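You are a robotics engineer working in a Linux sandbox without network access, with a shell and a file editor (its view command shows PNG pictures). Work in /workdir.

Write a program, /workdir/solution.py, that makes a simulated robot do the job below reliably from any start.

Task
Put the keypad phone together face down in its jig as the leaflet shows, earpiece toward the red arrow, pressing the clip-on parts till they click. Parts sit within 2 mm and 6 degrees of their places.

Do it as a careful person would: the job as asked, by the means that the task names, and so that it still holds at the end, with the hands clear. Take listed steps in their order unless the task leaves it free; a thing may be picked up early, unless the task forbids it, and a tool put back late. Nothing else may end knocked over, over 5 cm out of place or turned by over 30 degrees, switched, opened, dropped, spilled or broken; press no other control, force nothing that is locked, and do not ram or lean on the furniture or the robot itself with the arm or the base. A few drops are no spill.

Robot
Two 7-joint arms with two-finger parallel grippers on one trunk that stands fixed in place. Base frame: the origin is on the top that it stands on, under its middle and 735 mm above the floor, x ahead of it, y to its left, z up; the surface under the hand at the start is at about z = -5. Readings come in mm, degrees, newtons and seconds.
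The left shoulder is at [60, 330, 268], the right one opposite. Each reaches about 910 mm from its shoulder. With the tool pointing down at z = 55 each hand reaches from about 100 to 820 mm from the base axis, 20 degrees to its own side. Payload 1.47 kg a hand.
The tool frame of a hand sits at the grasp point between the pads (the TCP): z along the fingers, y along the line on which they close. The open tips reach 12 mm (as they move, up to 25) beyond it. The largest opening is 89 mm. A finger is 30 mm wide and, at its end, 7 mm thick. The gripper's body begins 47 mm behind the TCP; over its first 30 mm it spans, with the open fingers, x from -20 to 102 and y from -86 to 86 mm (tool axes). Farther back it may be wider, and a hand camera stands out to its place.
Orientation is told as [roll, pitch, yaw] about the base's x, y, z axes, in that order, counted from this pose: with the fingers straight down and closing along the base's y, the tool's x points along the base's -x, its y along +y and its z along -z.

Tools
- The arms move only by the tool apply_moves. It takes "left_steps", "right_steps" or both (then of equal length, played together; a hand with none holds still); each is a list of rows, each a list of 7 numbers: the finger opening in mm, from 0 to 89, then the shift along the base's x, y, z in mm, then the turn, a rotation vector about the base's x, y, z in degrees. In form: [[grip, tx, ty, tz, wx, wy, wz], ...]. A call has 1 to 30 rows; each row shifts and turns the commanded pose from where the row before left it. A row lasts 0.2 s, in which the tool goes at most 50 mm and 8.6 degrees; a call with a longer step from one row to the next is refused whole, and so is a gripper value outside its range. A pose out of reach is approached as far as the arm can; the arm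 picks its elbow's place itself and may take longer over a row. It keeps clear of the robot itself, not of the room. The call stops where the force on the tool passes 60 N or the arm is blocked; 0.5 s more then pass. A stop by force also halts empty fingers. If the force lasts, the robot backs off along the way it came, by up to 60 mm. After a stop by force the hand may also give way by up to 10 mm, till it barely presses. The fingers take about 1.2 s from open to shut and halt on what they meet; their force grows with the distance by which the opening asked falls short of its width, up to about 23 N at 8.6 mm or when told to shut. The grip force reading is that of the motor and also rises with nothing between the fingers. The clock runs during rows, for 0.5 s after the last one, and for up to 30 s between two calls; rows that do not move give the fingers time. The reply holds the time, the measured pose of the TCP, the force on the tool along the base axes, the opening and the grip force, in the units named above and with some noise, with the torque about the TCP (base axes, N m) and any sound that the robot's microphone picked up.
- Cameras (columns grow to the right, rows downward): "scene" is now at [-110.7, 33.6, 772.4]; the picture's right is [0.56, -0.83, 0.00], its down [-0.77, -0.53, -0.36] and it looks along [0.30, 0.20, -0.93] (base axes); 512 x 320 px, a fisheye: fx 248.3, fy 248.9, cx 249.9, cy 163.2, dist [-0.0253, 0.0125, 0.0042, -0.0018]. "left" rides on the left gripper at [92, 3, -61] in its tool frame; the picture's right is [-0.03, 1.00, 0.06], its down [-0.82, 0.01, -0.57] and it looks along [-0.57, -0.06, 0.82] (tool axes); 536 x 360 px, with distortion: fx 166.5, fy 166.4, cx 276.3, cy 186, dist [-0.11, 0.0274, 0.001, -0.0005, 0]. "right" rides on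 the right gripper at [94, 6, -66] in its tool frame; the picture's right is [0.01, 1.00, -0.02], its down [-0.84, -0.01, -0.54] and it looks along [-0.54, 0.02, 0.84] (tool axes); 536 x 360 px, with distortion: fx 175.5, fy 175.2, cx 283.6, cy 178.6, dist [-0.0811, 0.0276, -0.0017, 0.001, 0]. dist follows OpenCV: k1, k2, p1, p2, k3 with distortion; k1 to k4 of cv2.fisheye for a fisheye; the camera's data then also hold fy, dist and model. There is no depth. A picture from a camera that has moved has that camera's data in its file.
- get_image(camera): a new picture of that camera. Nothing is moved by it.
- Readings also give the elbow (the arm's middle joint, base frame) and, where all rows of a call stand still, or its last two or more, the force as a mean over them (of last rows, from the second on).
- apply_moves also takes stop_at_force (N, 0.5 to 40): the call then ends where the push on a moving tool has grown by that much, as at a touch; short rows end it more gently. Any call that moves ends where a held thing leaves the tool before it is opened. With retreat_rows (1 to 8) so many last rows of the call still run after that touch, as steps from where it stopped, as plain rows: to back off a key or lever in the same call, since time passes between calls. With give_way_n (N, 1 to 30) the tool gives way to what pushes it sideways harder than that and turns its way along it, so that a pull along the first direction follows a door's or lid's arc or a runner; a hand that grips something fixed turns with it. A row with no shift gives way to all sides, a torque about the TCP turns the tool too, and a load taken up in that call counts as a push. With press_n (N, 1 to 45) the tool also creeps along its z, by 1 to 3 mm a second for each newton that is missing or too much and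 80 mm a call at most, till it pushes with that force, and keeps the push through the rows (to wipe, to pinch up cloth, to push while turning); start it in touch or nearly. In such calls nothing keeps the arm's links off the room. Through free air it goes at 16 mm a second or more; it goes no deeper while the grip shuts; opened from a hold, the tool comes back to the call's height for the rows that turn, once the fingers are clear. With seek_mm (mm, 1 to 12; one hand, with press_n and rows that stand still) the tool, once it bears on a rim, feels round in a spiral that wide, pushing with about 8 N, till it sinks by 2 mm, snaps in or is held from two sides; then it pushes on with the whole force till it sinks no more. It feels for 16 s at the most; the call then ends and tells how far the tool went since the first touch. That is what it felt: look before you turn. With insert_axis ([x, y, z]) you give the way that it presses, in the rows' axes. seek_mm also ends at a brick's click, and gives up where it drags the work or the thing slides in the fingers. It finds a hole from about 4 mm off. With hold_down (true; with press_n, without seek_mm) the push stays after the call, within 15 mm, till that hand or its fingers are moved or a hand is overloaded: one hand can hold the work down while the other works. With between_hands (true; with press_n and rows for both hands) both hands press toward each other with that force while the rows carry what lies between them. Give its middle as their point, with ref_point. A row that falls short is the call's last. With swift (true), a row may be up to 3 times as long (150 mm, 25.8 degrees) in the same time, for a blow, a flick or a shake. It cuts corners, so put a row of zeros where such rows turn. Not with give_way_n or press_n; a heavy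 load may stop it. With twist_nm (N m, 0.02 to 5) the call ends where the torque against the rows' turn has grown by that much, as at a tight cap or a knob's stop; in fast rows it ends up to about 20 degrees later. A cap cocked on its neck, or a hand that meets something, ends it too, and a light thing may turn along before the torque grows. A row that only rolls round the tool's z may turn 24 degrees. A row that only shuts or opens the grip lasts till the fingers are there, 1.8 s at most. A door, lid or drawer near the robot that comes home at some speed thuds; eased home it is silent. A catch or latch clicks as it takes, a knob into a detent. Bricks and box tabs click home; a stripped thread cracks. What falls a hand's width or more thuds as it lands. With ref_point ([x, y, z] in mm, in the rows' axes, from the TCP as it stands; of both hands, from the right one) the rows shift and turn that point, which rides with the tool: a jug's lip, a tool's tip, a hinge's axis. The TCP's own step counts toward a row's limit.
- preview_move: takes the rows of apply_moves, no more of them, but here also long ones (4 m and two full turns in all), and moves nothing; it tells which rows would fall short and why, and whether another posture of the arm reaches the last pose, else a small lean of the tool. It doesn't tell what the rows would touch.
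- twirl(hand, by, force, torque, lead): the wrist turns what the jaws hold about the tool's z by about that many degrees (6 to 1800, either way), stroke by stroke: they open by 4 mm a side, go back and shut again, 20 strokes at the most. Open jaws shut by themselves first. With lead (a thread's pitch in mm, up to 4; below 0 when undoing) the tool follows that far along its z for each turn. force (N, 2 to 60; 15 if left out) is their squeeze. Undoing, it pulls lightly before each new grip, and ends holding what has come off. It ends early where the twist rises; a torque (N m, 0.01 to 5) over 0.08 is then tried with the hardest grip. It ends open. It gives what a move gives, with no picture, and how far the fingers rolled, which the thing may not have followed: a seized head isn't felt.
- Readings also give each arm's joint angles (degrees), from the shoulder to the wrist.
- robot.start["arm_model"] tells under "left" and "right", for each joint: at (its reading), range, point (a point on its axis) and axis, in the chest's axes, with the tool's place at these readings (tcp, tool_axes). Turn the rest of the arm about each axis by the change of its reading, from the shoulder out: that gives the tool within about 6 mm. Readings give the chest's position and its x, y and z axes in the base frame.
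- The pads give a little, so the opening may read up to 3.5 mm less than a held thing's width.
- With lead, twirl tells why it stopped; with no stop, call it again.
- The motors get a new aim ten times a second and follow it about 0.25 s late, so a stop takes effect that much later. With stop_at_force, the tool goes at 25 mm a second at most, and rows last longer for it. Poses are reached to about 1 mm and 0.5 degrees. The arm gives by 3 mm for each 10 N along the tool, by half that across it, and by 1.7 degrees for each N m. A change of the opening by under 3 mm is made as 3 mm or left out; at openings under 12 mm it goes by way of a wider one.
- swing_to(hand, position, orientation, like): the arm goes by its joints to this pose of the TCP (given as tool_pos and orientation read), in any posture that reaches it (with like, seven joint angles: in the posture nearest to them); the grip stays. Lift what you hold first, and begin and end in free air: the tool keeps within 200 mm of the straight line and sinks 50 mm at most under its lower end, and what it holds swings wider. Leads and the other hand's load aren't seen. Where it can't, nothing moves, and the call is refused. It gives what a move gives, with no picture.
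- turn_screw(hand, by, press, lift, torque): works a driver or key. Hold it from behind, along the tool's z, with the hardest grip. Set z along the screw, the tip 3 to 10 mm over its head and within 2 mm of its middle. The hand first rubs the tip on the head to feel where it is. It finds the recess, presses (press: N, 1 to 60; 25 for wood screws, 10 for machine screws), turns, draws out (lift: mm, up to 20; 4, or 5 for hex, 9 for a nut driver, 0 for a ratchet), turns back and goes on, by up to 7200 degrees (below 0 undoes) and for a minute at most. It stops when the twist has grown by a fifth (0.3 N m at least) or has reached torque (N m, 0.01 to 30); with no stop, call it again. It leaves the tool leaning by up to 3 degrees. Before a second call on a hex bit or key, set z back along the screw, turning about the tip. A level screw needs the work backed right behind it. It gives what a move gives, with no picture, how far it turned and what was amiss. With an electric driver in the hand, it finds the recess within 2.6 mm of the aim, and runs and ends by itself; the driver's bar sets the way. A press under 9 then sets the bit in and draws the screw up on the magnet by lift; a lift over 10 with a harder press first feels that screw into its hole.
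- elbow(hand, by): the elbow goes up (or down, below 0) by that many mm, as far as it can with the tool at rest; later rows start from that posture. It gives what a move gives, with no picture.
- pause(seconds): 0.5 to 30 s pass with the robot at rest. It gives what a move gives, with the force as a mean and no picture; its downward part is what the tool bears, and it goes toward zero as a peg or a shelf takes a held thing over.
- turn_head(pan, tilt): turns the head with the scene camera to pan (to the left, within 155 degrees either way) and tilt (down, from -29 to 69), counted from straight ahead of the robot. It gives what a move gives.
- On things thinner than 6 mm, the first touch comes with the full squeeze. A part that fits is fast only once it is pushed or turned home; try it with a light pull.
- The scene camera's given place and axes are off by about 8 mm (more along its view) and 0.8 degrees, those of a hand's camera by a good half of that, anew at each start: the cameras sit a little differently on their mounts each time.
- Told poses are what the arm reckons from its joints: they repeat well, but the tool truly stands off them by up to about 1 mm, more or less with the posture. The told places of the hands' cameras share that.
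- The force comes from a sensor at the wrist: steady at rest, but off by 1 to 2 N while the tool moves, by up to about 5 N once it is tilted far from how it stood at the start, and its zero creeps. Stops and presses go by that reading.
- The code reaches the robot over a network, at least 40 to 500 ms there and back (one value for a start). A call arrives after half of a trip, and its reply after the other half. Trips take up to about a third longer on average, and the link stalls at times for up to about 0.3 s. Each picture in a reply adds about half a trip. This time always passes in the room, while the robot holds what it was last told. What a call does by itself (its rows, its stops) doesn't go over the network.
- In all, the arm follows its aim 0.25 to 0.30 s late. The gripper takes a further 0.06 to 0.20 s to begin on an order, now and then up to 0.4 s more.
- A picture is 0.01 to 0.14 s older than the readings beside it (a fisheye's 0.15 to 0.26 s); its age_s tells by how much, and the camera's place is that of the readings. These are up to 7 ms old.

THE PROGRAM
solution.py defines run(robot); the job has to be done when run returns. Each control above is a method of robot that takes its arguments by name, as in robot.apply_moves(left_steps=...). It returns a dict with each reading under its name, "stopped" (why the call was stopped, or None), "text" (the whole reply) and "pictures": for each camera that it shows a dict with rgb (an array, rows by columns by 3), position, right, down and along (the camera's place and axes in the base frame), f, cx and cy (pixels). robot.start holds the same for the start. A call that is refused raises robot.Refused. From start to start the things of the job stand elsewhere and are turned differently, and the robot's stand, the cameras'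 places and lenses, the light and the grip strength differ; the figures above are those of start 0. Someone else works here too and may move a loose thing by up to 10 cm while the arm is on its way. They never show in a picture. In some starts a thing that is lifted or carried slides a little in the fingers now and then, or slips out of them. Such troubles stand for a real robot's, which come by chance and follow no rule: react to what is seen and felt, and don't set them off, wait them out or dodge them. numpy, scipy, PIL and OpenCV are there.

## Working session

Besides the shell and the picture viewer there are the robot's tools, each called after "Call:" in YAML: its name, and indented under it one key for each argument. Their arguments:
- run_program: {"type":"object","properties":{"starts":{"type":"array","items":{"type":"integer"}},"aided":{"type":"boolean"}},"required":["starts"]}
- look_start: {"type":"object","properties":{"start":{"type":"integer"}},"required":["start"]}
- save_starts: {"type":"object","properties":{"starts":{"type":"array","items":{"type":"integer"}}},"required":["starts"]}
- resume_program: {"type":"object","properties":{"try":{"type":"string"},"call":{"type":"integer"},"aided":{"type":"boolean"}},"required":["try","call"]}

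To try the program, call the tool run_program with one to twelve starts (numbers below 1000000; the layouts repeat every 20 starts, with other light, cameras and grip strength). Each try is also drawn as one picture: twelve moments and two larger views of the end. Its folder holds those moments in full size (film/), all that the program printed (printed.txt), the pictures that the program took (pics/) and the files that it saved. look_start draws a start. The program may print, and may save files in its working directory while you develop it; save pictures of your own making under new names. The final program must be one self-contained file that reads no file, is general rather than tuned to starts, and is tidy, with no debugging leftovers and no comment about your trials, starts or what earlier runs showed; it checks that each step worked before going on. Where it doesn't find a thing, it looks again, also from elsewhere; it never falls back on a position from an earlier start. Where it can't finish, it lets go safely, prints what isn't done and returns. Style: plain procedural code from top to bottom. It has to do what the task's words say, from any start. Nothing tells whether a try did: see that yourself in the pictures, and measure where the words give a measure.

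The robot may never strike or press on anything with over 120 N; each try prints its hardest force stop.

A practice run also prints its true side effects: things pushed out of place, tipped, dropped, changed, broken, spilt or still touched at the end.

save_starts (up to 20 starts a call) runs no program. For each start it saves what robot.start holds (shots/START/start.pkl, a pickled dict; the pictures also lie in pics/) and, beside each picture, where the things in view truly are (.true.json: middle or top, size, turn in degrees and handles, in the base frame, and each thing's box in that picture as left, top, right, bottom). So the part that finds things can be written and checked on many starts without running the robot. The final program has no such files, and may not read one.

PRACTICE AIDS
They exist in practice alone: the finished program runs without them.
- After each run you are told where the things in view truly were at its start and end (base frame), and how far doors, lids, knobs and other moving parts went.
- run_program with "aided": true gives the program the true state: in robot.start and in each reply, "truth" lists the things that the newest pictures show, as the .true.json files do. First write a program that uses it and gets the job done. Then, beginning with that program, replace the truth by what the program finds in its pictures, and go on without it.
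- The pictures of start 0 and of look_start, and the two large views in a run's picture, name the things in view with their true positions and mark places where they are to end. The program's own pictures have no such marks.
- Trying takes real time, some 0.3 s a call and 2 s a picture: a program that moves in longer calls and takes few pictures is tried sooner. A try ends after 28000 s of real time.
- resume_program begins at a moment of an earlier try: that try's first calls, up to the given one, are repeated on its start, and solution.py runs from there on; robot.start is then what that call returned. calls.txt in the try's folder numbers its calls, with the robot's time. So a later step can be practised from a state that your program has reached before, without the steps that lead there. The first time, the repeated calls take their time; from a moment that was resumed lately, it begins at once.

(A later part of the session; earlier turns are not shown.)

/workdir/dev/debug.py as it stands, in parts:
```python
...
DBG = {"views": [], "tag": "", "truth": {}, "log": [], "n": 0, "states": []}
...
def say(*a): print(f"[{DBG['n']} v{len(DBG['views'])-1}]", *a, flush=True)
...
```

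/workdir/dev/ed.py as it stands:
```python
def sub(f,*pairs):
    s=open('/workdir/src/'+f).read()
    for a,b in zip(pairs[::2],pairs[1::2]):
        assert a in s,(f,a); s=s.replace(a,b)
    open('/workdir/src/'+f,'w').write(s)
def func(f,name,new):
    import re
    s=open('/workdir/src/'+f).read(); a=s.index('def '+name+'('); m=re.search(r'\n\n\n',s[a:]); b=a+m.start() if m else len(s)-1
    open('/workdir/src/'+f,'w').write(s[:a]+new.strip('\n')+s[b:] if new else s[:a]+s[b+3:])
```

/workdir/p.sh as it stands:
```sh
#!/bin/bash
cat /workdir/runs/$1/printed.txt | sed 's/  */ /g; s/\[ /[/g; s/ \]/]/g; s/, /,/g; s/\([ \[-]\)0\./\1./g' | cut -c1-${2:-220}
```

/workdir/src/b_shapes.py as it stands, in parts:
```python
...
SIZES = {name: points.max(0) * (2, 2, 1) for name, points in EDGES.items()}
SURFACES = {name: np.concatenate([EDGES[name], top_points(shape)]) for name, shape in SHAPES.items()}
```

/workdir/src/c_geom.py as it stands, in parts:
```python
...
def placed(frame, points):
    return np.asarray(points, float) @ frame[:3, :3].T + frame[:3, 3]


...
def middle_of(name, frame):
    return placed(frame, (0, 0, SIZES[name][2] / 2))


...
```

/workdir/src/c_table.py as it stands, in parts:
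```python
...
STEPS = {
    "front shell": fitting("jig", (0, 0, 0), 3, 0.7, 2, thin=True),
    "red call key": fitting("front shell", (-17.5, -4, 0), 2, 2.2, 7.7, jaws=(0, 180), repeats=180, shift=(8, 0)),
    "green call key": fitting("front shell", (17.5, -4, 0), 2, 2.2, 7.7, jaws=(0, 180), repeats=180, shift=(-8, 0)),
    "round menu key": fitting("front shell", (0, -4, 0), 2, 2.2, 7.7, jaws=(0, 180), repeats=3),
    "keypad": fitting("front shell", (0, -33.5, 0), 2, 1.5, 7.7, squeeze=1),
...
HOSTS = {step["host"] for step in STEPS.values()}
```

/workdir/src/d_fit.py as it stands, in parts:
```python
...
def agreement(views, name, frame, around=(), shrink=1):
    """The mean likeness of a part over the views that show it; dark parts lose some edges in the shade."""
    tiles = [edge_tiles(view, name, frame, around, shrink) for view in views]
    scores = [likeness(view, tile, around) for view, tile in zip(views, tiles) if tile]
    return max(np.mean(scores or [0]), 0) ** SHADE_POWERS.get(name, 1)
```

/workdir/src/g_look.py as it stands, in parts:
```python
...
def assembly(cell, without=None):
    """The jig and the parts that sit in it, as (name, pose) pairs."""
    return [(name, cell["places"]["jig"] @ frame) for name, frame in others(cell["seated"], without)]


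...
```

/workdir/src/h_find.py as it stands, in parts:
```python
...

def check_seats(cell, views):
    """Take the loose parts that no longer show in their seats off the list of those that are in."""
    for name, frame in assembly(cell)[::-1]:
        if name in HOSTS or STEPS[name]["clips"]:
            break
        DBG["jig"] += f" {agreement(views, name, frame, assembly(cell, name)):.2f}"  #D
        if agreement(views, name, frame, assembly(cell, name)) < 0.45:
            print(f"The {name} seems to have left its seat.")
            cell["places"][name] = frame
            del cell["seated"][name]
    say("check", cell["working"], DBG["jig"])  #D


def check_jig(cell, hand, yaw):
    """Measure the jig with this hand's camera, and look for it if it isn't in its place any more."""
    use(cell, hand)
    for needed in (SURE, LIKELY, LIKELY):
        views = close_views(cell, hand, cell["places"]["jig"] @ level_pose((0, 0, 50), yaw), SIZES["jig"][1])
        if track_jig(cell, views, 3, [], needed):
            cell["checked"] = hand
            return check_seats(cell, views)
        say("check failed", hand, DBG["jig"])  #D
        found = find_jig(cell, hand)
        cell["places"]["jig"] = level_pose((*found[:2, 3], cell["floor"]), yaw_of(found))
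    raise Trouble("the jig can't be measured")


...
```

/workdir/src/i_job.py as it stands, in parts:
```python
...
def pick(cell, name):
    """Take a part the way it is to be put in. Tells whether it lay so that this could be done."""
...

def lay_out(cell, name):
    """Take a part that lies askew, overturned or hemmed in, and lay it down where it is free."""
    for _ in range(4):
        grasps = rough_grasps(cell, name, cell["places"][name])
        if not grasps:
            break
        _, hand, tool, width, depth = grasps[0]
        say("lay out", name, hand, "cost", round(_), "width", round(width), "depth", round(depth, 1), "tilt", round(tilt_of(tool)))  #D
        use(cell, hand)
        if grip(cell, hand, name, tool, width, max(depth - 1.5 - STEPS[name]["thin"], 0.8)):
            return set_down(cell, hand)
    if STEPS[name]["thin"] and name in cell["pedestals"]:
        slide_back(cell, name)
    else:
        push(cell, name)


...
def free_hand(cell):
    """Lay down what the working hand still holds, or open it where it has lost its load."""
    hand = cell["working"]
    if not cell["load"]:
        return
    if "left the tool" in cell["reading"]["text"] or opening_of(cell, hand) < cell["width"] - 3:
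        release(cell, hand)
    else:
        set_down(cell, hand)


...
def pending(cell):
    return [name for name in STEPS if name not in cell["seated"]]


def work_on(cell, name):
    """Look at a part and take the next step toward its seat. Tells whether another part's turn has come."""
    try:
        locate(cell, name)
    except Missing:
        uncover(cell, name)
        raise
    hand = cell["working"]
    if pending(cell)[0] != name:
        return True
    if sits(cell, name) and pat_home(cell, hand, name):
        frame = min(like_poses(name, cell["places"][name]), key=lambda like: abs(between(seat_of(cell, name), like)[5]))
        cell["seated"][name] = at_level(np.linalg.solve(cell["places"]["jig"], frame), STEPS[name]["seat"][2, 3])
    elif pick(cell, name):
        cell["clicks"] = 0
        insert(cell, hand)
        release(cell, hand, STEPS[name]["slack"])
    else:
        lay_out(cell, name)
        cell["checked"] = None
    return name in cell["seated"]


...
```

```bash
cd /workdir && cat src/d_fit.py src/g_look.py; ls runs 2>/dev/null | tail -8; ls
```

```text
# ---------------------------------------------------------------- fitting a shape to pictures

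TILE = 4
SHADE_POWERS = {"front shell": 0.55, "circuit board": 0.9, "battery": 0.75}


def coverage(view, things, low, size, shrink):
    """The faces that things show in a window of the picture, and how much of each pixel they fill."""
    fine = int(np.clip(np.sqrt(5e5 / size.prod()), 3, 8))
    labels = draw(things, lambda points: (project(view, points) - low + 0.5) * fine / shrink - 0.5,
                  view["pose"][:3, 3], size * fine)
    faces = np.flatnonzero(np.bincount(labels[::3, ::3].ravel()))
    blur = np.hypot(view["blur"] / shrink, 0.6)
    shares = [cv2.resize(cv2.compare(labels, int(face), cv2.CMP_EQ), size, interpolation=cv2.INTER_AREA)
              for face in faces]
    return faces, np.stack([cv2.GaussianBlur(share / np.float32(255), (0, 0), blur) for share in shares])


def edge_tiles(view, name, frame, around, shrink):
    """Small tiles along the edges of a part: their pixels and the faces that should show in them."""
    pixels = project(view, placed(frame, EDGES[name]))
    low = np.maximum(pixels.min(0).astype(int) - 2 * TILE * shrink, 0)
    size = (np.minimum(pixels.max(0).astype(int) + 3 * TILE * shrink, view["clear"].shape[::-1]) - low) // shrink
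    if size.min() < 4 * TILE:
        return None
    faces, shares = coverage(view, [*around, (name, frame)], low, size, shrink)
    window = np.s_[low[1]:low[1] + size[1] * shrink, low[0]:low[0] + size[0] * shrink]
    rgb, clear = (cv2.resize(view[key][window].astype(np.float32), size, interpolation=cv2.INTER_AREA)
                  for key in ("rgb", "clear"))
    own, clear = shares[faces >= OWN], clear - 0.5 * shares[faces == HIDDEN].sum(0)
    mixed = (1 - (own ** 2).sum(0) - (1 - own.sum(0)) ** 2) * (clear > 0.99)

    rim, cell = TILE + 1, int(np.clip(np.sqrt(size.prod()) / 22, 3, 7))
    nx, ny = (size - 2 * rim) // cell
    cells = mixed[rim:rim + ny * cell, rim:rim + nx * cell].reshape(ny, cell, nx, cell).swapaxes(1, 2)
    row, column = np.nonzero(cells.max((2, 3)) > 0.4)
    if len(row) < 3:
        return None
    best = cells[row, column].reshape(len(row), -1).argmax(1)
    row, column = row * cell + best // cell + rim, column * cell + best % cell + rim

    dy, dx = np.mgrid[-TILE:TILE + 1, -TILE:TILE + 1].reshape(2, -1)
    y, x = row[:, None] + dy, column[:, None] + dx
    weight = ((clear[y, x] > 0.99) * np.exp(-(dx ** 2 + dy ** 2) / (2 * TILE ** 2)))[..., None].astype(np.float32)
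    chief = np.argsort(-shares[:, y[:, ::2], x[:, ::2]].sum(2), axis=0)[:7].T
    steps = np.arange(-rim, rim + 1)
    blocks = shares[chief[:, None, None], (row[:, None] + steps)[..., None, None],
                    (column[:, None] + steps)[:, None, :, None]]
    inner, across, down = (block.reshape(len(row), len(dx), -1) for block in (
        blocks[:, 1:-1, 1:-1], (blocks[:, 1:-1, 2:] - blocks[:, 1:-1, :-2]) / 2,
        (blocks[:, 2:, 1:-1] - blocks[:, :-2, 1:-1]) / 2))
    is_own = (faces[chief] >= OWN)[:, None]
    behind = inner * ~is_own / ((inner * ~is_own).sum(2, keepdims=True) + 1e-4)
    slopes = [(behind * (slope * is_own).sum(2, keepdims=True) - slope * is_own) * weight for slope in (across, down)]

    distances = np.linalg.norm(placed(frame, EDGES[name]) - view["pose"][:3, 3], axis=1)
    centres = low + (np.column_stack([column, row]) + 0.5) * shrink - 0.5
    nearest = cKDTree(at_height(pixels, np.sqrt(distances - distances.min()))).query(at_height(centres, 0))[1]
    return {"faces": faces[chief], "weight": weight, "shares": inner * weight, "slopes": slopes,
            "rgb": cv2.GaussianBlur(rgb, (0, 0), 0.6)[y, x] * weight, "points": EDGES[name][nearest],
            "window": (low, size, shrink), "pixels": (y, x), "picture": rgb, "clear": clear > 0.99,
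            "shown": own.sum() / (own.sum() + shares[faces == HIDDEN].sum())}


def face_colours(tiles):
    """For the faces of each tile, the colours that explain all tiles best; walls are darker than tops."""
    paints = np.unique(tiles["faces"] // 3)
    tie = (tiles["faces"][..., None] // 3 == paints) * np.where(tiles["faces"] % 3, WALL_SHADE, 1)[..., None]
    mix, rgb = (tiles["shares"] @ tie.astype(np.float32)).reshape(-1, len(paints)), tiles["rgb"].reshape(-1, 3)
    usual = PALETTE[3 * paints] * rgb.sum(0) / (mix @ PALETTE[3 * paints]).sum(0)
    return (tie @ np.linalg.solve(mix.T @ mix + np.eye(len(paints)), mix.T @ rgb + usual)).astype(np.float32)


def tones(rgb):
    """Brightness and two hues, on a scale where a change of the light only adds a constant."""
    return np.log(rgb + np.float32(25)) @ np.array([[1, 2, 1], [1, -2, 1], [1, 0, -2]], np.float32) / 3


def resemblance(tiles, drawn):
    """How much each tile resembles a drawing of it (1 at best), and the contrast in that drawing."""
    weight = tiles["weight"]
    seen, drawn = (tones(rgb / (weight + 1e-6)) for rgb in (tiles["rgb"], drawn))
    weight = weight ** 2 / (weight ** 2).sum(1, keepdims=True)
    seen, drawn = (values - (values * weight).sum(1, keepdims=True) for values in (seen, drawn))
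    contrast, found = (np.sqrt((values ** 2 * weight).sum((1, 2))) + 1e-4 for values in (drawn, seen))
    return (seen * drawn * weight).sum((1, 2)) / contrast / np.maximum(found, 0.4 * contrast), contrast


def sketch(view, things, tiles):
    """The window that the tiles come from, as the things should make it look."""
    faces, shares = coverage(view, things, *tiles["window"])
    return np.tensordot(shares, PALETTE[faces], (0, 0))


def likeness(view, tiles, around):
    """How much the tiles look like the drawn part: about 0.9 where it is, under 0.5 where it isn't."""
    (shaded, _), (flat, contrast) = (resemblance(tiles, tiles["shares"] @ palette[tiles["faces"]])
                                     for palette in (PALETTE, FLAT_PALETTE))
    # Sun, shade and glare can reverse an edge between two pale faces.
    pale = (tiles["shares"] * (tiles["faces"] % OWN >= PALE)[:, None]).max((1, 2)) < 0.2
    match = np.max([shaded, flat, -0.8 * flat * pale], 0)
    # Edges that are better explained without the part speak against it.
    rival, _ = resemblance(tiles, sketch(view, around, tiles)[tiles["pixels"]] * tiles["weight"])
    match -= np.maximum(rival - np.maximum(match, 0.3), 0)
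    return np.average(match, weights=np.minimum(contrast, 0.15) ** 2) * min(1, 0.4 + tiles["shown"])


def edge_marks(view, name, frame, around=(), shrink=1):
    """Compare the drawn part with the picture, tile by tile.

    Each tile has colours of its own, so shade and glare do little harm. It yields a point of the
    part, the pixel where that point is seen, and a 2 x 2 weight (the inverse of its uncertainty).
    """
    tiles = edge_tiles(view, name, frame, around, shrink)
    if tiles is None:
        return None
    shares, rgb, count = tiles["shares"], tiles["rgb"], len(tiles["rgb"])
    usual = face_colours(tiles)
    stiffness = np.eye(usual.shape[1], dtype=np.float32) * (32 / (np.abs(usual).max(2, keepdims=True) + 24)) ** 2
    solver = np.linalg.inv(shares.swapaxes(1, 2) @ shares + stiffness) @ shares.swapaxes(1, 2)
    colours = usual + solver @ (rgb - shares @ usual)
    rest = (rgb - shares @ colours).reshape(count, -1, 1)
    slopes = [slope @ colours for slope in tiles["slopes"]]
    free = np.stack([(slope - shares @ (solver @ slope)).reshape(count, -1) for slope in slopes], 2)
    slopes = np.stack([slope.reshape(count, -1) for slope in slopes], 1)

    firmness, area = slopes @ free, 3 * (tiles["weight"] ** 2).sum(1, keepdims=True)
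    damping = 0.02 * np.trace(firmness, axis1=1, axis2=2)[:, None, None] + (rest ** 2).sum(1, keepdims=True) / area + 1
    shift = np.linalg.solve(firmness + damping * np.eye(2), slopes @ rest)
    noise = ((rest - free @ shift) ** 2).sum(1) / area[:, 0] + 1
    values, axes = np.linalg.eigh(firmness)
    values = np.maximum(values - 0.05 * values[:, 1:], 1e-6) / (20 * noise)
    sureness = np.sqrt(values / (1 + 0.12 ** 2 * values)) / shrink
    return {"view": view, "points": tiles["points"], "weights": sureness[..., None] * axes.swapaxes(1, 2),
            "pixels": project(view, placed(frame, tiles["points"])) + shrink * shift[..., 0],
            "noise": np.log(noise).mean()}


def mark_errors(marks, frame, view=None):
    offsets = project(view or marks["view"], placed(frame, marks["points"])) - marks["pixels"]
    return (marks["weights"] @ offsets[..., None])[..., 0]


def robust_step(errors_at, start, leeway):
    """Parameters near zero (within the leeway) that make most of the errors small."""
    values, prior = np.array(start, float), np.diag(1 / np.square(leeway))
    errors = errors_at(values)
    slopes = np.stack([(errors_at(values + 0.01 * axis) - errors) / 0.01 for axis in np.eye(len(values))], 2)
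    step = np.zeros(len(values))
    for _ in range(8):
        size = np.linalg.norm(errors + slopes @ step, axis=1)
        trust = 1 / (1 + (size / max(1.5, 1.5 * np.median(size))) ** 2)
        weighted = (slopes * trust[:, None, None]).reshape(-1, len(values)).T
        firmness = weighted @ slopes.reshape(-1, len(values)) + prior
        step = -np.linalg.solve(firmness, weighted @ errors.ravel() + prior @ values)
    return values + step


def fit(views, name, guess, leeway, around=(), stages=(2, 2, 1, 1, 1, 1, 1), riders=()):
    """The pose, within about the leeway (mm, degrees) of the guess, at which a thing meets the pictures.

    The things around it stay where they are; the riders move with it, and their edges count too.
    """
    pivot, step = level_pose(middle_of(name, guess), yaw_of(guess)), np.zeros(6)
    group = {member: np.linalg.solve(pivot, frame) for member, frame in [(name, guess), *riders]}
    for shrink in stages:
        poses = {member: moved(pivot, step) @ inside for member, inside in group.items()}
        marks = [(edge_marks(view, member, poses[member], [*around, *others(poses, member)], shrink), group[member])
                 for view in views for member in group]
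        marks = [pair for pair in marks if pair[0]]
        if not marks:
            continue
        last, step = step, robust_step(
            lambda s: np.concatenate([mark_errors(mark, moved(pivot, s) @ inside) for mark, inside in marks]),
            step, leeway)
        if shrink == 1 and np.abs((step - last) * (1, 1, 1, *[SIZES[name].max() / 115] * 3)).max() < 0.04:
            break
    return moved(pivot, step) @ group[name]


def others(poses, name):
    return [pair for pair in poses.items() if pair[0] != name]


def agreement(views, name, frame, around=(), shrink=1):
    """The mean likeness of a part over the views that show it; dark parts lose some edges in the shade."""
    tiles = [edge_tiles(view, name, frame, around, shrink) for view in views]
    scores = [likeness(view, tile, around) for view, tile in zip(views, tiles) if tile]
    return max(np.mean(scores or [0]), 0) ** SHADE_POWERS.get(name, 1)


# ---------------------------------------------------------------- pictures and calibration

LIKELY, SURE, PLAIN = 0.58, 0.72, 0.88


def gripper_boxes(opening):
    """The lowest and the highest corners of boxes that hold the fingers and the gripper's body."""
    half, tip = opening / 2, -tip_reach(opening)
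    boxes = [(15, half, half + 7.5, 0, 9), (15, half, half + 13, 8, 44), (19, half - 3, half + 22, 39, 62),
             (22, -1, 90, 58, 75)]
    return [((-width, min(side * inner, side * outer), tip + low), (width, max(side * inner, side * outer), tip + high))
            for width, inner, outer, low, high in boxes for side in (-1, 1)]


def finger_mask(view, hand, opening, margin):
    """The pixels of a hand camera that the gripper leaves free."""
    mask = np.ones(view["rgb"].shape[:2], np.uint8)
    for low, high in gripper_boxes(opening):
        corners = list(product(*zip(np.subtract(low, margin), np.add(high, margin))))
        cv2.fillConvexPoly(mask, cv2.convexHull(np.round(project(view, placed(hand, corners))).astype(np.int32)), 0)
    return cv2.erode(mask, np.ones((3, 3), np.uint8)) > 0


def take_view(cell, hand):
    """A picture from a hand's camera, with its place corrected by the calibration."""
    picture = cell["robot"].get_image(camera=hand)["pictures"][hand]
    told = pose(picture["position"], Rotation.from_matrix(
        np.column_stack([picture["right"], picture["down"], picture["along"]])).as_rotvec(degrees=True))
    view = {key: picture[key] for key in ("rgb", "f", "fy", "cx", "cy", "dist", "model")}
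    view.update(pose=moved(told, cell["mount"].get(hand, np.zeros(6))), blur=cell["blur"][hand])
    view["clear"] = finger_mask(view, hand_pose(cell, hand), opening_of(cell, hand), 0.3 if hand in cell["mount"] else 6)
    view.update(told=told, hand=hand, tool=hand_pose(cell, hand), opening=opening_of(cell, hand)); keep(view)  #D
    return view


def turns_about_z(step, span=360, base=np.eye(4)):
    return [level_pose((0, 0, 0), yaw) @ base for yaw in np.arange(-span / 2, span / 2, step)]


def best_of(found):
    return max(found, key=lambda pair: pair[0])


def assembly(cell, without=None):
    """The jig and the parts that sit in it, as (name, pose) pairs."""
    return [(name, cell["places"]["jig"] @ frame) for name, frame in others(cell["seated"], without)]


def fit_jig(cell, views, guess, leeway, stages, nearby=()):
    """The (agreement, pose) of the jig, with what sits in it, near a guess."""
    parts = others(cell["seated"], "jig")
    small, large = ([(name, guess @ frame) for name, frame in parts if (name in HOSTS) == host] for host in (0, 1))
    jig = fit(views, "jig", guess, leeway, [*small, *nearby], stages, large)
    return agreement(views, "jig", jig, [*((name, jig @ frame) for name, frame in parts), *nearby]), jig


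def spot_jig(cell, view, spot):
    """The best (agreement, pose) of the jig about a spot, going by its own looks or by the largest part on top."""
    found = []
    for name in {"jig", [name for name in cell["seated"] if name in HOSTS][-1]}:
        seat = cell["seated"][name]
        for _, frame in search([view], name, spot, 160, [cell["floor"] + seat[2, 3]], turns_about_z(3), 6):
            guess = frame @ np.linalg.inv(seat)
            found.append(fit_jig(cell, [view], guess, (9, 9, 12, 0.3, 0.3, 5), (3, 3, 2, 2, 1, 1)))
    return best_of(found)


def find_jig(cell, hand):
    """Look for the jig from high up, from one place after another."""
    found, cell["grip"][hand] = [], 89
    for x, y, yaw in [(340, 0, 90), (300, 0, 180), (340, 0, 270), (360, 150, 90), (360, -150, 270)]:
        hop(cell, hand, level_pose((x, y, 170), yaw * SIDES[hand] if y == 0 else yaw))
        found.append(spot_jig(cell, take_view(cell, hand), np.array([x, y])))
        say("find_jig", round(found[-1][0], 2), off("jig", found[-1][1]))  #D
        if found[-1][0] > SURE:
            break
    score, jig = best_of(found)
    if score < LIKELY:
        raise Trouble("the jig is nowhere to be seen")
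    return jig


def solve_mount(views, jigs, jig):
    """The camera's offset on its bracket and the jig's pose that make all views of the jig agree."""
    values = np.zeros(12)
    for repeat in range(4):
        marks = [edge_marks({**view, "pose": moved(view["pose"], values[:6])}, "jig",
                            moved(jig, values[6:]) if repeat else seen) for view, seen in zip(views, jigs)]
        for _ in range(2):
            values = robust_step(lambda v: np.concatenate([
                mark_errors(mark, moved(jig, v[6:]), {**view, "pose": moved(view["pose"], v[:6])})
                for view, mark in zip(views, marks) if mark]), values, (9, 9, 15, 1, 1, 1, 20, 20, 0.001, 0.002, 0.002, 5))
    return values[:6], moved(jig, values[6:])


def calibrate(cell, hand):
    """Feel the height of the jig, then learn from views all round it how the hand's camera really sits."""
    use(cell, hand)
    jig = find_jig(cell, hand)
    over = level_pose((*jig[:2, 3], cell["floor"] + 65), yaw_of(cell["aim"][hand]))
    cell["grip"][hand] = 20
    hop(cell, hand, over)
    if not move(cell, hand, raised(over, -45), 10, touch=3):
        raise Trouble("the jig isn't where it was seen")
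    move(cell, hand, raised(cell["aim"][hand], 2), 10)
    move(cell, hand, raised(cell["aim"][hand], -5), 2.5, touch=2.5)
    cell["floor"] = cell["floors"][hand] = hand_pose(cell, hand)[2, 3] - tip_reach(opening_of(cell, hand)) - PLATE
    move(cell, hand, over, 60)
    cell["grip"][hand] = 89

    views, jigs = [], []
    for turn, ahead, height in [(90, 35, 70), (90, 45, 130), (180, 10, 70), (180, 40, 110), (270, 35, 70),
                                (270, 0, 110), (15, 10, 70)]:
        spot = level_pose((*jig[:2, 3], cell["floor"] + height), turn * SIDES[hand]) @ pose((ahead, 0, 0))
        hop(cell, hand, spot)
        view = take_view(cell, hand)
        guess = search([view], "jig", jig[:3, 3], 30, [jig[2, 3]], turns_about_z(2, 8, jig), 1)[0][1]
        seen = fit([view], "jig", guess, (9, 9, 9, 0.5, 0.5, 3), stages=(4, 4, 3, 2, 2))
        say("   cal", round(agreement([view], "jig", seen, shrink=2), 2), off("jig", guess)) if agreement([view], "jig", seen, shrink=2) < 0.8 else 0  #D
        if agreement([view], "jig", seen, shrink=2) > SURE:
            views.append(view)
            jigs.append(seen)
    if len(views) < 5:
        raise Trouble(f"the {hand} camera doesn't see the jig well enough")
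    mount, jig = solve_mount(views, jigs, level_pose((*jig[:2, 3], cell["floor"]), yaw_of(jig)))
    views = [{**view, "pose": moved(view["pose"], mount)} for view in views]
    cell["mount"][hand], cell["places"]["jig"] = mount, level_pose(jig[:3, 3], yaw_of(jig))
    cell["blur"][hand] = min(np.arange(0.4, 1.7, 0.2), key=lambda blur: sum(
        edge_marks({**view, "blur": blur}, "jig", jig)["noise"] for view in views[1:4:2]))
    say("calibrated", hand, mount, "f", round(views[0]["f"]), "blur", round(cell["blur"][hand], 1), "jig", off("jig", jig), "floor", round(cell["floor"], 1))  #D
    say("   per view", *[between(jig, fit([v], "jig", jig, (3, 3, .001, .001, .001, 3), stages=(1, 1)))[[0, 1, 5]] for v in views])  #D


def sweep(cell, hand, outward):
    """Views of this hand's half of the bench."""
    use(cell, hand)
    views, cell["grip"][hand] = [], 89
    for aside in (100, 205, 310) if outward else (250, 145, 40):
        spot = placed(cell["bench"], (-SIDES[hand] * aside, 10, 125))
        while reach_of(hand, spot) < NEAREST + 15:
            spot[0] += 5
        hop(cell, hand, level_pose(spot, yaw_of(cell["bench"]) + 90 + SIDES[hand] * (90 if outward else -90)))
        views.append(take_view(cell, hand))
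    return views
039_start50
040_start45
041_start62
041_start66
041_start67
041_start71
041_start73
041_start75
build.sh
dev
p.sh
pics
runs
shots
solution.py
src
start0
```

```bash
cd /workdir && ./p.sh 041_start71 170 | grep -n "" | sed -n '/== circuit/,$p' | head -70; cat build.sh; cat dev/res.py
```

```text
81:[394 v66] == circuit board
82:[402 v68] locate circuit board left .86 [-.5 1.1 .6 -.1 .7 .] foot 9.05 
83:[420 v68] grip left 50.0 [.5 .3 .3] 1.0
84:[424 v69] sight jig .86 [.4 -.2 -. -.2] held [-.1 -.2 -.1 .4 -.2 -.2] [.85 .85] [-.1 .5 .9 -.1 .7 .]
85:circuit board: stopped in row 9 (left hand): the held thing left the tool; the commanded pose is now the measured one
86:The earpiece seems to have left its seat.
87:The display seems to have left its seat.
88:The keypad seems to have left its seat.
89:The round menu key seems to have left its seat.
90:The green call key seems to have left its seat.
91:The red call key seems to have left its seat.
92:[433 v71] check left jig .84 [.1 .1 .6 .1] .01 .07 .00 .09 .17 .02
93:[437 v73] near .86 [1.4 .5 3.2 -.8 2.1 .]
94:[437 v73] locate circuit board left .86 [1.4 .5 3.2 -.8 2.1 .] foot 27.41 jig .87 [-.1 -.1 -.3 -.]
95:[437 v73] == red call key
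96:[441 v75] near .05 [-7.9 2. 1.2 -3.6 3.1 .]
97:[441 v75] locate red call key left .36 [16.1 67.8 -3.7 -105.5 57.7 .] foot 13.99 .5 jig .74 [.4 .1 .2 .]
98:[445 v77] near .44 [17.6 73.8 -7.5 -100.1 52.7 .]
99:[445 v77] locate red call key left .44 [17.6 73.8 -7.5 -100.1 52.7 .] foot 9.98 .6 jig .75 [. .1 -. -.]
100:[496 v89] survey red cal .59 [-77.7 261.8 -10.1 34.7 64.8 .],
101:[510 v89] straighten right 46 13 -> [1. .] [.6 . .4] 
102:[515 v91] check right jig .80 [.5 .4 .1 .1]
103:[523 v93] near .27 [-80.3 256.9 -13. 30.7 61.8 .]
104:[523 v93] locate red call key right .35 [-30.3 256.3 -15.8 123. 55.6 .] foot 1.72 .6 
105:[532 v95] near .3 [-29.7 256.2 -15.1 120.2 51.1 .]
106:[532 v95] locate red call key right .43 [-68.6 191.3 -18.6 -7.8 55.6 .] foot -1.06 .6 
107:[537 v97] locate circuit board right .88 [1.2 -.4 1.4 -.3 1.2 .] foot 25.5 jig .87 [.2 .4 -.2 .1]
108:[537 v97] lay out circuit board right cost 9 width 50 depth 3.1 tilt 0
109:red call key: stopped in row 1 (right hand): the held thing left the tool; the commanded pose is now the measured one
110:[546 v99] check right jig .76 [-.3 -.2 .3 .]
111:[554 v101] near .29 [-80.7 257.2 -14.6 30.6 62.8 .]
112:[554 v101] locate red call key right .34 [-27.8 257.9 -17.2 2.4 20.8 .] foot -1.16 
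113:[560 v103] near .29 [-28.1 255.5 -16.5 7.6 22.2 .]
114:[560 v103] locate red call key right .42 [-68.3 189.2 -18.5 -5.6 56.7 .] foot -.96 .5 
115:[622 v115] survey red cal .61 [77.5 -20.8 1.1 -3. 26.1 .],
116:[626 v117] check right jig .77 [-.1 . . -.]
117:[630 v119] near .01 [83.8 -18.6 .7 4.4 33. .]
118:[630 v119] locate red call key right .43 [76.2 -17.1 -5.9 133.7 13.3 .] foot 10.15 jig .77 [-.1 -.4 -.2 .]
119:[634 v121] near .32 [76.6 -17. -6.8 136.1 13.8 .]
120:[634 v121] locate red call key right .32 [76.6 -17. -6.8 136.1 13.8 .] foot 9.41 jig .80 [.1 . -.1 -.]
121:[638 v123] locate circuit board right .85 [.5 -.7 .3 -.5 .3 .] foot 24.43 jig .88 [.1 .2 -.1 .]
122:[638 v123] lay out circuit board right cost 9 width 50 depth 4 tilt 0
123:[643 v123] grip right 50.0 [-. .4 .4] 1.0
124:[643 v123] set down circuit board [110. -38.] pitch 0 cost -7
125:red call key: the red call key is nowhere to be seen
126:[656 v125] check right jig .83 [.3 -. .2 .]
127:[660 v127] near .0 [83.1 -16.8 -3.3 -6.6 24.8 .]
128:[660 v127] locate red call key right .36 [18.7 -20.6 .1 92.3 15.2 .] foot 16.1 jig .69 [-.3 .3 .1 -.1]
129:[667 v129] near .38 [20.2 -20.4 2.5 91.6 16. .]
130:[667 v129] locate red call key right .38 [20.2 -20.4 2.5 91.6 16. .] foot 18.76 jig .76 [-.1 -.2 -.2 .1]
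131:[724 v141] survey red cal .80,
132:[728 v143] check right jig .84 [.3 . .1 .1]
133:[732 v145] near .75 [-.9 -1.3 .9 -2.2 18. .]
134:[732 v145] locate red call key right .76 [-.2 -.7 -.6 -.6 2.5 .] foot 15.57 jig .78 [.1 . -.1 .]
135:[732 v145] sits? [-.5 .09 -. -. . .01]
136:[736 v145] pat [.4 .8 .2]
137:[737 v145] == green call key
138:[743 v147] near .25 [5.7 .7 1.6 2.4 1.7 .]
139:[743 v147] locate green call key right .59 [-.1 -.9 2.5 91.5 28.7 .] foot 25.59 -.9 jig .76 [-.4 . .2 -.1]
140:[747 v149] near .32 [4.1 -.6 2.4 93.1 26.2 .]
141:[747 v149] locate green call key right .61 [-1.3 -1. .1 89.5 15.2 .] foot 16.28 jig .76 [-. -.1 -.1 -.]
142:[747 v149] sits? [.33 -1.93 .28 -14.62 8.24 87.94]
143:[747 v149] push green call key right [. -45.] cost 229
144:[760 v151] check right jig .85 [.1 -. -. .1] .78
145:[764 v153] near .26 [-1.9 -43.4 -3.7 -87.6 15.4 .]
146:[764 v153] locate green call key right .6 [-.2 -1. .8 -.6 1.8 .] foot 16.83 
147:[768 v155] near .27 [5.7 1.6 3.2 2.7 3.5 .]
148:[768 v155] locate green call key right .61 [.1 -.7 3.1 -88.7 28.1 .] foot 26.32 -.9 jig .75 [-.2 .3 .1 -.]
149:[772 v157] near .28 [3.8 -.7 2.6 -88.6 21.8 .]
150:[772 v157] locate green call key right .6 [-1.1 -1. .5 89.2 14.1 .] foot 16.77 jig .77 [.1 -.1 -.2 -.]
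#!/bin/bash
# build.sh dev | final
cd /workdir
if [ "$1" = final ]; then cat src/*.py | grep -v '#D$' | sed 's/#F //' > solution.py; else cat src/*.py dev/debug.py $2 > solution.py; fi
python3 -m py_compile solution.py && wc -l solution.py; rm -rf __pycache__
# res.py RUN label [RUN label ...] [extra.py] -> builds solution.py that resumes at the snapshots; prints the call numbers
import sys,pickle,glob,os
A=sys.argv[1:]; extra=open(A.pop()).read() if len(A)%2 else ''; R=[]
for run,label in zip(A[::2],A[1::2]):
    d=glob.glob('/workdir/runs/'+run)[-1]; D=pickle.load(open(d+'/dbg.pkl','rb'))
    S=[s for s in D['states'] if s[0]<=int(label)][-1] if label.isdigit() else [s for s in D['states'] if s[1].startswith(label)][0]
    R.append((S[0],S[2],[r['time_s'] for n,_,_,r in D['log'] if n<=S[0] and 'time_s' in r][-1])); print(os.path.basename(d),'call',S[0])
open('/tmp/res.py','w').write(f'RESUME = {R!r}\n'+extra)
os.system('/workdir/build.sh dev /tmp/res.py')
```

```bash
cd /workdir && cat > /tmp/e.py <<'EOF'
exec(open('/workdir/dev/ed.py').read())
func('h_find', 'check_seats', '''def check_seats(cell, loose):
    """Take the parts that no longer show in their seats off the list, unless the loose one may hide them."""
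    views, place = cell.pop("overview", []), cell["places"][loose]
    for name, frame in assembly(cell)[::-1]:
        if not views or name in HOSTS or STEPS[name]["clips"]:
            break
        gap = np.linalg.norm(placed(place, SURFACES[loose]) - middle_of(name, frame), axis=1).min()
        score = agreement(views, name, frame, [*assembly(cell, name), (loose, place)])
        say("  seat", name, round(score, 2), "gap", round(gap)) if score < 0.7 else 0  #D
        if gap > SIZES[loose][0] / 2 and score < 0.45:
            print(f"The {name} seems to have left its seat.")
            cell["places"][name] = frame
            del cell["seated"][name]
''')
sub('h_find', '''            cell["checked"] = hand
            return check_seats(cell, views)
''', '''            cell["checked"], cell["overview"] = hand, views
            say("check", cell["working"], DBG["jig"])  #D
            return
''')
sub('i_job', '''    hand = cell["working"]
    if pending(cell)[0] != name:
''', '''    hand = cell["working"]
    check_seats(cell, name)
    if pending(cell)[0] != name:
''', '''    elif pick(cell, name):
        cell["clicks"] = 0
''', '''    elif cell["insertions"] < 3 and pick(cell, name):
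        cell["clicks"], cell["insertions"] = 0, cell["insertions"] + 1
''', '''    else:
        lay_out(cell, name)
        cell["checked"] = None
''', '''    else:
        cell["checked"], cell["insertions"] = None, 0
        lay_out(cell, name)
''')
sub('z_run', '''                cell["clicks"] = 0
''', '''                cell["clicks"] = cell["insertions"] = 0
''')
EOF
cat dev/ed.py; python3 /tmp/e.py && cat src/b_shapes.py | sed -n 1,124p
```

```text
def sub(f,*pairs):
    s=open('/workdir/src/'+f).read()
    for a,b in zip(pairs[::2],pairs[1::2]):
        assert a in s,(f,a); s=s.replace(a,b)
    open('/workdir/src/'+f,'w').write(s)
def func(f,name,new):
    import re
    s=open('/workdir/src/'+f).read(); a=s.index('def '+name+'('); m=re.search(r'\n\n\n',s[a:]); b=a+m.start() if m else len(s)-1
    open('/workdir/src/'+f,'w').write(s[:a]+new.strip('\n')+s[b:] if new else s[:a]+s[b+3:])Traceback (most recent call last):
  File "/tmp/e.py", line 2, in <module>
    func('h_find', 'check_seats', '''def check_seats(cell, loose):
    ~~~~^^^^^^^^^^^^^^^^^^^^^^^^^^^^^^^^^^^^^^^^^^^^^^^^^^^^^^^^^^
        """Take the parts that no longer show in their seats off the list, unless the loose one may hide them."""
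        ^^^^^^^^^^^^^^^^^^^^^^^^^^^^^^^^^^^^^^^^^^^^^^^^^^^^^^^^^^^^^^^^^^^^^^^^^^^^^^^^^^^^^^^^^^^^^^^^^^^^^^^^^
    ...<10 lines>...
                del cell["seated"][name]
                ^^^^^^^^^^^^^^^^^^^^^^^^
    ''')
    ^^^^
  File "<string>", line 8, in func
FileNotFoundError: [Errno 2] No such file or directory: '/workdir/src/h_find'
```

```bash
cd /workdir && sed -i "s/'h_find'/'h_find.py'/; s/'i_job'/'i_job.py'/; s/'z_run'/'z_run.py'/" /tmp/e.py && python3 /tmp/e.py && python3 dev/res.py 041_start71 425 && cat src/b_shapes.py
```

```text
1700 solution.py
041_start71 call 394

# ---------------------------------------------------------------- shapes of the parts
# A part's frame: x across the phone, y toward the earpiece, z up from the part's foot (mm).

COLOURS = {
    "board": (118, 120, 123), "metal": (170, 170, 170), "white": (210, 207, 195), "grey": (148, 148, 148),
    "case": (62, 62, 66), "ridge": (68, 68, 72), "black": (38, 38, 38), "hole": (35, 35, 35),
    "red": (150, 48, 56), "green": (55, 115, 65), "circuit": (50, 74, 56), "orange": (200, 85, 35),
    "amber": (180, 110, 35), "gold": (195, 150, 55), "yellow": (190, 150, 35), "blue": (45, 80, 160),
}
PAINTS = list(COLOURS)
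HIDDEN, PALE, OWN = 1, 3 * PAINTS.index("case"), 3 * len(PAINTS)
WALL_SHADE = 0.6
PALETTE, FLAT_PALETTE = (np.array([np.multiply(colour, shade) for colour in 2 * list(COLOURS.values())
                                   for shade in (1, wall, wall)], np.float32) for wall in (WALL_SHADE, 0.85))


def outline(width, length, radius=0.0, x=0.0, y=0.0):
    """Counter-clockwise rounded rectangle, in short pieces so that a lens may bend its sides."""
    corners = []
    for quarter, (sx, sy) in enumerate([(1, 1), (-1, 1), (-1, -1), (1, -1)]):
        for angle in np.radians(90 * quarter + np.linspace(0, 90, 7 if radius else 1)):
            corners.append((x + sx * (width / 2 - radius) + radius * np.cos(angle),
                            y + sy * (length / 2 - radius) + radius * np.sin(angle)))
    corners = np.array(corners)
    return np.concatenate([np.linspace(a, b, int(np.ceil(np.linalg.norm(b - a) / 8 - 1e-6)), endpoint=False)
                           for a, b in zip(corners, np.roll(corners, -1, 0))])


def circle(radius, x=0.0, y=0.0):
    return outline(2 * radius, 2 * radius, radius, x, y)


def solid(colour, foot, top, *rings, holes=()):
    """Upright prisms over the rings; with foot == top they are flat prints."""
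    rings = [*rings, *(hole[::-1] for hole in holes)]
    ends = np.cumsum([len(ring) for ring in rings])
    following = np.concatenate([np.roll(indices, -1) for indices in np.split(np.arange(ends[-1]), ends[:-1])])
    return {"paint": PAINTS.index(colour), "foot": foot, "top": top,
            "points": np.concatenate(rings), "following": following, "breaks": ends[:-1]}


def edge_points(shape):
    """Points along the edges of a shape, 2 mm apart at most."""
    points = [(*(a + (b - a) * share), z)
              for part in shape for a, b in zip(part["points"], part["points"][part["following"]])
              for share in np.arange(0, 1, 2 / np.linalg.norm(b - a)) for z in {part["foot"], part["top"]}]
    return np.array(points)


def top_points(shape):
    """Points all over the tops of a shape, 4 mm apart."""
    points = []
    for part in shape:
        inside = np.zeros((200, 200), np.uint8)
        cv2.fillPoly(inside, np.split(np.round(part["points"] + 100).astype(np.int32), part["breaks"]), 1)
        points.append(np.insert(np.argwhere(cv2.erode(inside, None)[::4, ::4].T) * 4.0 - 100, 2, part["top"], 1))
    return np.concatenate(points)


def jig_corner(sx, sy):
    ring = np.array([(28.6, 46.2), (33.7, 46.2), (33.7, 57), (33.7, 68.7), (23, 68.7), (12.2, 68.7),
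                     (12.2, 63.6), (28.6, 63.6)]) * (sx, sy)
    return ring[::sx * sy]


PLATE, PEDESTAL = 16, 8
POSTS = [(-19, 55.7), (19, 55.7), (0, -56.5)]
SHAPES = {
    "jig": [
        solid("metal", 0, PLATE, outline(102.8, 170.8, 5.7)),
        solid("red", 16.2, 16.2, np.array([(-7.8, 73.1), (7.8, 73.1), (0, 83.1)])),
        solid("white", 16, 19, *(jig_corner(sx, sy) for sx in (-1, 1) for sy in (-1, 1)))],
    "front shell": [
        solid("case", 0, 2, outline(56, 126, 5),
              holes=[outline(43, 35, y=28.1), outline(40, 33, y=-33.5), circle(8, y=-4),
                     outline(10, 9, x=-17.5, y=-4), outline(10, 9, x=17.5, y=-4)]),
        solid("ridge", 2, 4, outline(56, 126, 5), outline(19.8, 10.8, y=55),
              holes=[outline(52, 122, 3), outline(17.2, 8.2, y=55)]),
        solid("ridge", 2, 10.5, *(circle(1.7, *post) for post in POSTS))],
    "red call key": [solid("red", 0, 2.4, outline(9, 8, 1)), solid("red", 2.4, 7.7, outline(13, 12, 1))],
    "green call key": [solid("green", 0, 2.4, outline(9, 8, 1)), solid("green", 2.4, 7.7, outline(13, 12, 1))],
    "round menu key": [
        solid("grey", 0, 2.4, circle(7.5)), solid("grey", 2.4, 7.7, circle(9.5)), solid("black", 7.9, 7.9, circle(2))],
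    "keypad": [
        solid("white", 0, 2.4, outline(39, 32, 1)),
        solid("white", 2.4, 7.7, outline(46, 38, 1)),
        solid("black", 7.9, 7.9, *(circle(1.6, 12.6 * i, 3.8 * j) for i in (-1, 0, 1) for j in (-3, -1, 1, 3))),
        solid("blue", 7.9, 7.9, outline(40, 2.5, y=16.75))],
    "display": [
        solid("black", 0, 2.4, outline(42, 34)),
        solid("metal", 2.4, 7.7, outline(45.8, 39.8, 0.5)),
        solid("white", 7.9, 7.9, outline(42, 10, y=13)),
        solid("amber", 7.9, 7.9, outline(18, 14.4, y=-12.2))],
    "earpiece": [solid("black", 0, 5.3, outline(16, 7, 0.8)), solid("gold", 5.6, 5.6, outline(12.3, 5))],
    "circuit board": [
        solid("circuit", 0, 1.6, outline(50, 120, 3), holes=[circle(2.5, *post) for post in POSTS]),
        solid("metal", 1.6, 3.2, outline(36, 48, y=2.1)),
        solid("white", 1.6, 3.6, outline(15.8, 15.8, y=45.2), outline(33.8, 17.8, y=-42),
              holes=[outline(13, 13, y=45.2), outline(31, 15, y=-42)])],
    "ringer speaker": [
        solid("black", 0, 5.3, outline(29.8, 13.8, 0.8)), solid("metal", 5.6, 5.6, outline(24.3, 10, 4.2))],
    "camera": [
        solid("black", 0, 5.4, outline(12, 12, 0.6)), solid("metal", 5.4, 6, circle(4.3)),
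        solid("hole", 6.1, 6.1, circle(2.9))],
    "rear frame": [
        solid("case", 0, 7.8, outline(56, 126, 5)),
        solid("gold", 8.1, 8.1, *(outline(2.5, 4.5, x=x, y=28.2) for x in (-4, 0, 4))),
        solid("ridge", 7.8, 10.8, *(outline(1.5, 9, x=x, y=y) for x in (-20.3, 20.3) for y in (-22.9, 27.1))),
        solid("ridge", 7.8, 13.2, outline(51, 28.9, 3, y=46.05), outline(51, 33.1, 3, y=-43.95)),
        solid("hole", 13.25, 13.25, circle(4.8, y=45.2))],
    "battery": [
        solid("black", 0, 6, outline(38, 58, 1.3)),
        solid("white", 6.2, 6.2, outline(30.3, 29.4, y=-7.2)),
        solid("yellow", 6.2, 6.2, outline(36.4, 5.3, y=20.8)),
        solid("gold", 6.2, 6.2, *(outline(2.7, 3.7, x=x, y=26.5) for x in (-4, 0, 4)))],
    "back cover": [
        solid("orange", 0, 8, outline(56, 126, 5)),
        solid("hole", 8.05, 8.05, circle(5, y=45.2)),
        solid("black", 8.2, 8.2, *(outline(1.2, 10, x=3 * i, y=-42) for i in range(-3, 4)))],
}
EDGES = {name: edge_points(shape) for name, shape in SHAPES.items()}
SIZES = {name: points.max(0) * (2, 2, 1) for name, points in EDGES.items()}
SURFACES = {name: np.concatenate([EDGES[name], top_points(shape)]) for name, shape in SHAPES.items()}
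```

```bash
cd /workdir && grep -n "check_seats\|insertions" src/*.py && python3 dev/res.py 041_start71 430
```

```text
src/h_find.py:119:def check_seats(cell, loose):
src/i_job.py:448:    check_seats(cell, name)
src/i_job.py:454:    elif cell["insertions"] < 3 and pick(cell, name):
src/i_job.py:455:        cell["clicks"], cell["insertions"] = 0, cell["insertions"] + 1
src/i_job.py:459:        cell["checked"], cell["insertions"] = None, 0
src/z_run.py:39:                cell["clicks"] = cell["insertions"] = 0
1700 solution.py
041_start71 call 426
```

Call:
resume_program:
  try: "041_start71"
  call: 426
  aided: true

```text
start 71: the program ran to its end; ended at 1070 s after 300 calls; force stops 0; side effects: none; picture: runs/042_start71/film.png
truly, at the start (base frame, mm): front shell middle [308.0, 104.0, 14.0], turned 101.0 degrees; display middle [259.0, 186.0, 12.0], turned -75.0 degrees; keypad middle [322.0, 187.0, 12.0], turned -83.0 degrees; round menu key middle [245.0, 256.0, 12.0], turned -88.0 degrees; green call key middle [300.0, 258.0, 12.0], turned -88.0 degrees; red call key middle [355.0, 259.0, 12.0], turned -88.0 degrees; earpiece middle [385.0, 189.0, 11.0], turned 77.0 degrees; green circuit board middle [298.0, -129.0, 10.0], turned -92.0 degrees; camera middle [416.0, -122.0, 11.0], turned -113.0 degrees; ringer speaker middle [427.0, -191.0, 11.0], turned -83.0 degrees; rear frame middle [289.0, -216.0, 15.0], turned 91.0 degrees; small battery middle [427.0, -274.0, 11.0], turned -11.0 degrees; orange back cover middle [297.0, -308.0, 12.0], turned 96.0 degrees; keypad phone leaflet middle [606.0, -8.0, 115.0], turned -88.0 degrees; phone jig middle [333.0, -16.0, 10.0], turned -88.0 degrees; keypad phone parts board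 middle [338.0, -16.0, 4.0], turned -88.0 degrees
truly, at the end (base frame, mm): front shell middle [333.0, -16.0, 22.0], turned -89.0 degrees; green circuit board middle [333.0, -17.0, 26.0], turned -89.0 degrees; rear frame middle [289.0, -216.0, 15.0], turned 91.0 degrees; small battery middle [427.0, -274.0, 11.0], turned -11.0 degrees; orange back cover middle [297.0, -308.0, 12.0], turned 96.0 degrees; phone jig middle [333.0, -16.0, 10.0], turned -88.0 degrees; keypad phone parts board middle [338.0, -16.0, 4.0], turned -88.0 degrees
                                                                                                                                                                                                                                                                                                                                                                                                                                                                                                                                                                                                                                                                                                                                                                                                                                                                                                                                                                                                                                                                                                                                                                                                                                                                                                                                                                                                                                                                                                                                                                                                                                                                                                                                                                                                                                                                                                                        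                                                                                                                                                                                                                                                                                                                                                                                                                                                                                                                                                                                                                                                   real 370 cpu 33 views 53
```

```bash
cd /workdir && ./p.sh 042_start71 170 | head -90
```

```text
[426 v-1] == circuit board
[433 v1] check left jig .86 [.2 .3 .5 .1]
[437 v3] near .85 [1.6 .3 2.9 -.7 2.1 .]
[437 v3] locate circuit board left .85 [-. .4 .1 -.8 .5 .] foot 24.59 jig .87 [-.2 -.1 -.5 -.1]
[437 v3] seat earpiece .0 gap 5
[437 v3] seat display .0 gap 6
[437 v3] seat keypad .0 gap 6
[437 v3] seat round menu key .0 gap 6
[437 v3] seat green call key .0 gap 6
[437 v3] seat red call key .0 gap 6
[437 v3] sits? [.52 .15 -. -. . .09]
[440 v3] pat [-.8 -.2 .4]
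[441 v3] == ringer speaker
[449 v5] locate ringer speaker left .97 [-.9 .1 -.3 . 1. .] foot 8.16 
[461 v5] grip left 30.0 [-.5 .2 .2] 1.0
[465 v6] sight jig .55 [.7 .3 .9 .1] held [.3 .5 .1 .2 .1 -.] [.79 .81] [.1 -.1 .4 .3 .4 1.]
[467 v6] dab [. .] [. -.5 .7 .] 1.5
[475 v8] locate ringer speaker left .94 [.2 .6 -. .4 1.8 .] foot 26.8 jig .64 [. . -.3 .1]
[475 v8] sits? [.1 .35 -. . . -.11]
[478 v8] pat [-.8 -.2 1.]
[483 v8] SOUND heard: snap
[483 v8] press 5 [-1.8 3.8 15.]
[485 v8] pat [-.4 -.3 -.2]
[486 v8] == camera
[493 v10] locate camera left .93 [.4 .2 1. 2.4 4.6 .] foot 8.58 
[501 v10] grip left 12.0 [-.2 . -.3] .0
camera: stopped in row 8 (left hand): the held thing left the tool; the commanded pose is now the measured one
[510 v12] check left jig .87 [-.9 -.5 -.5 -.3]
[514 v14] near .0 [-30. 24.9 28.8 24.8 .7 180.]
[514 v14] locate camera left .86 [.4 .8 .6 -177.8 5.4 180.] foot 6.43 -1.0 jig .85 [-.1 .6 .3 .1]
[520 v16] near .8 [-.1 .9 -.4 -.3 5.2 180.]
[520 v16] locate camera left .8 [-.1 .9 -.4 -.3 5.2 180.] foot 5.43 -1.0 
[540 v22] survey camera .88 [-170.1 327.9 7.3 121.8 .4 180.],
[548 v24] check right jig .88 [1.2 .2 .1 .2]
camera: it found no way there; nothing moved
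[560 v26] check right jig .89 [.1 .2 -.3 .]
camera: it found no way there; nothing moved
[572 v28] check right jig .87 [-.1 -.3 .1 -.]
camera: it found no way there; nothing moved
[584 v30] check right jig .88 [.2 -.1 -. .]
camera: it found no way there; nothing moved
[596 v32] check right jig .88 [. .3 . .]
camera: it found no way there; nothing moved
[608 v34] check right jig .89 [-.1 -.1 -.1 -.]
camera: it found no way there; nothing moved
[620 v36] check right jig .87 [. -.1 .2 .]
camera: it found no way there; nothing moved
[632 v38] check right jig .87 [. -.1 -.3 -.1]
camera: it found no way there; nothing moved
[644 v40] check right jig .87 [-. -.1 .3 .]
camera: it found no way there; nothing moved
[656 v42] check right jig .88 [-.1 .2 -.1 .]
camera: it found no way there; nothing moved
[668 v44] check right jig .87 [.2 .1 . .]
camera: it found no way there; nothing moved
[680 v46] check right jig .86 [-.1 -.1 -.1 -.]
camera: it found no way there; nothing moved
[692 v48] check right jig .88 [.2 .1 -.1 .]
camera: it found no way there; nothing moved
[704 v50] check right jig .88 [-.2 . .1 -.]
camera: it found no way there; nothing moved
[716 v52] check right jig .88 [.1 -.1 -.1 -.]
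camera: it found no way there; nothing moved
Giving up (camera: no success in 16 attempts).
Not put in: camera,rear frame,battery,back cover
[720 v52] == parking
parking: the right hand fell short of its aim
parking: the right hand fell short of its aim
parking: the right hand fell short of its aim
The hands could not be taken clear.
 real 370 cpu 33 views 53
```

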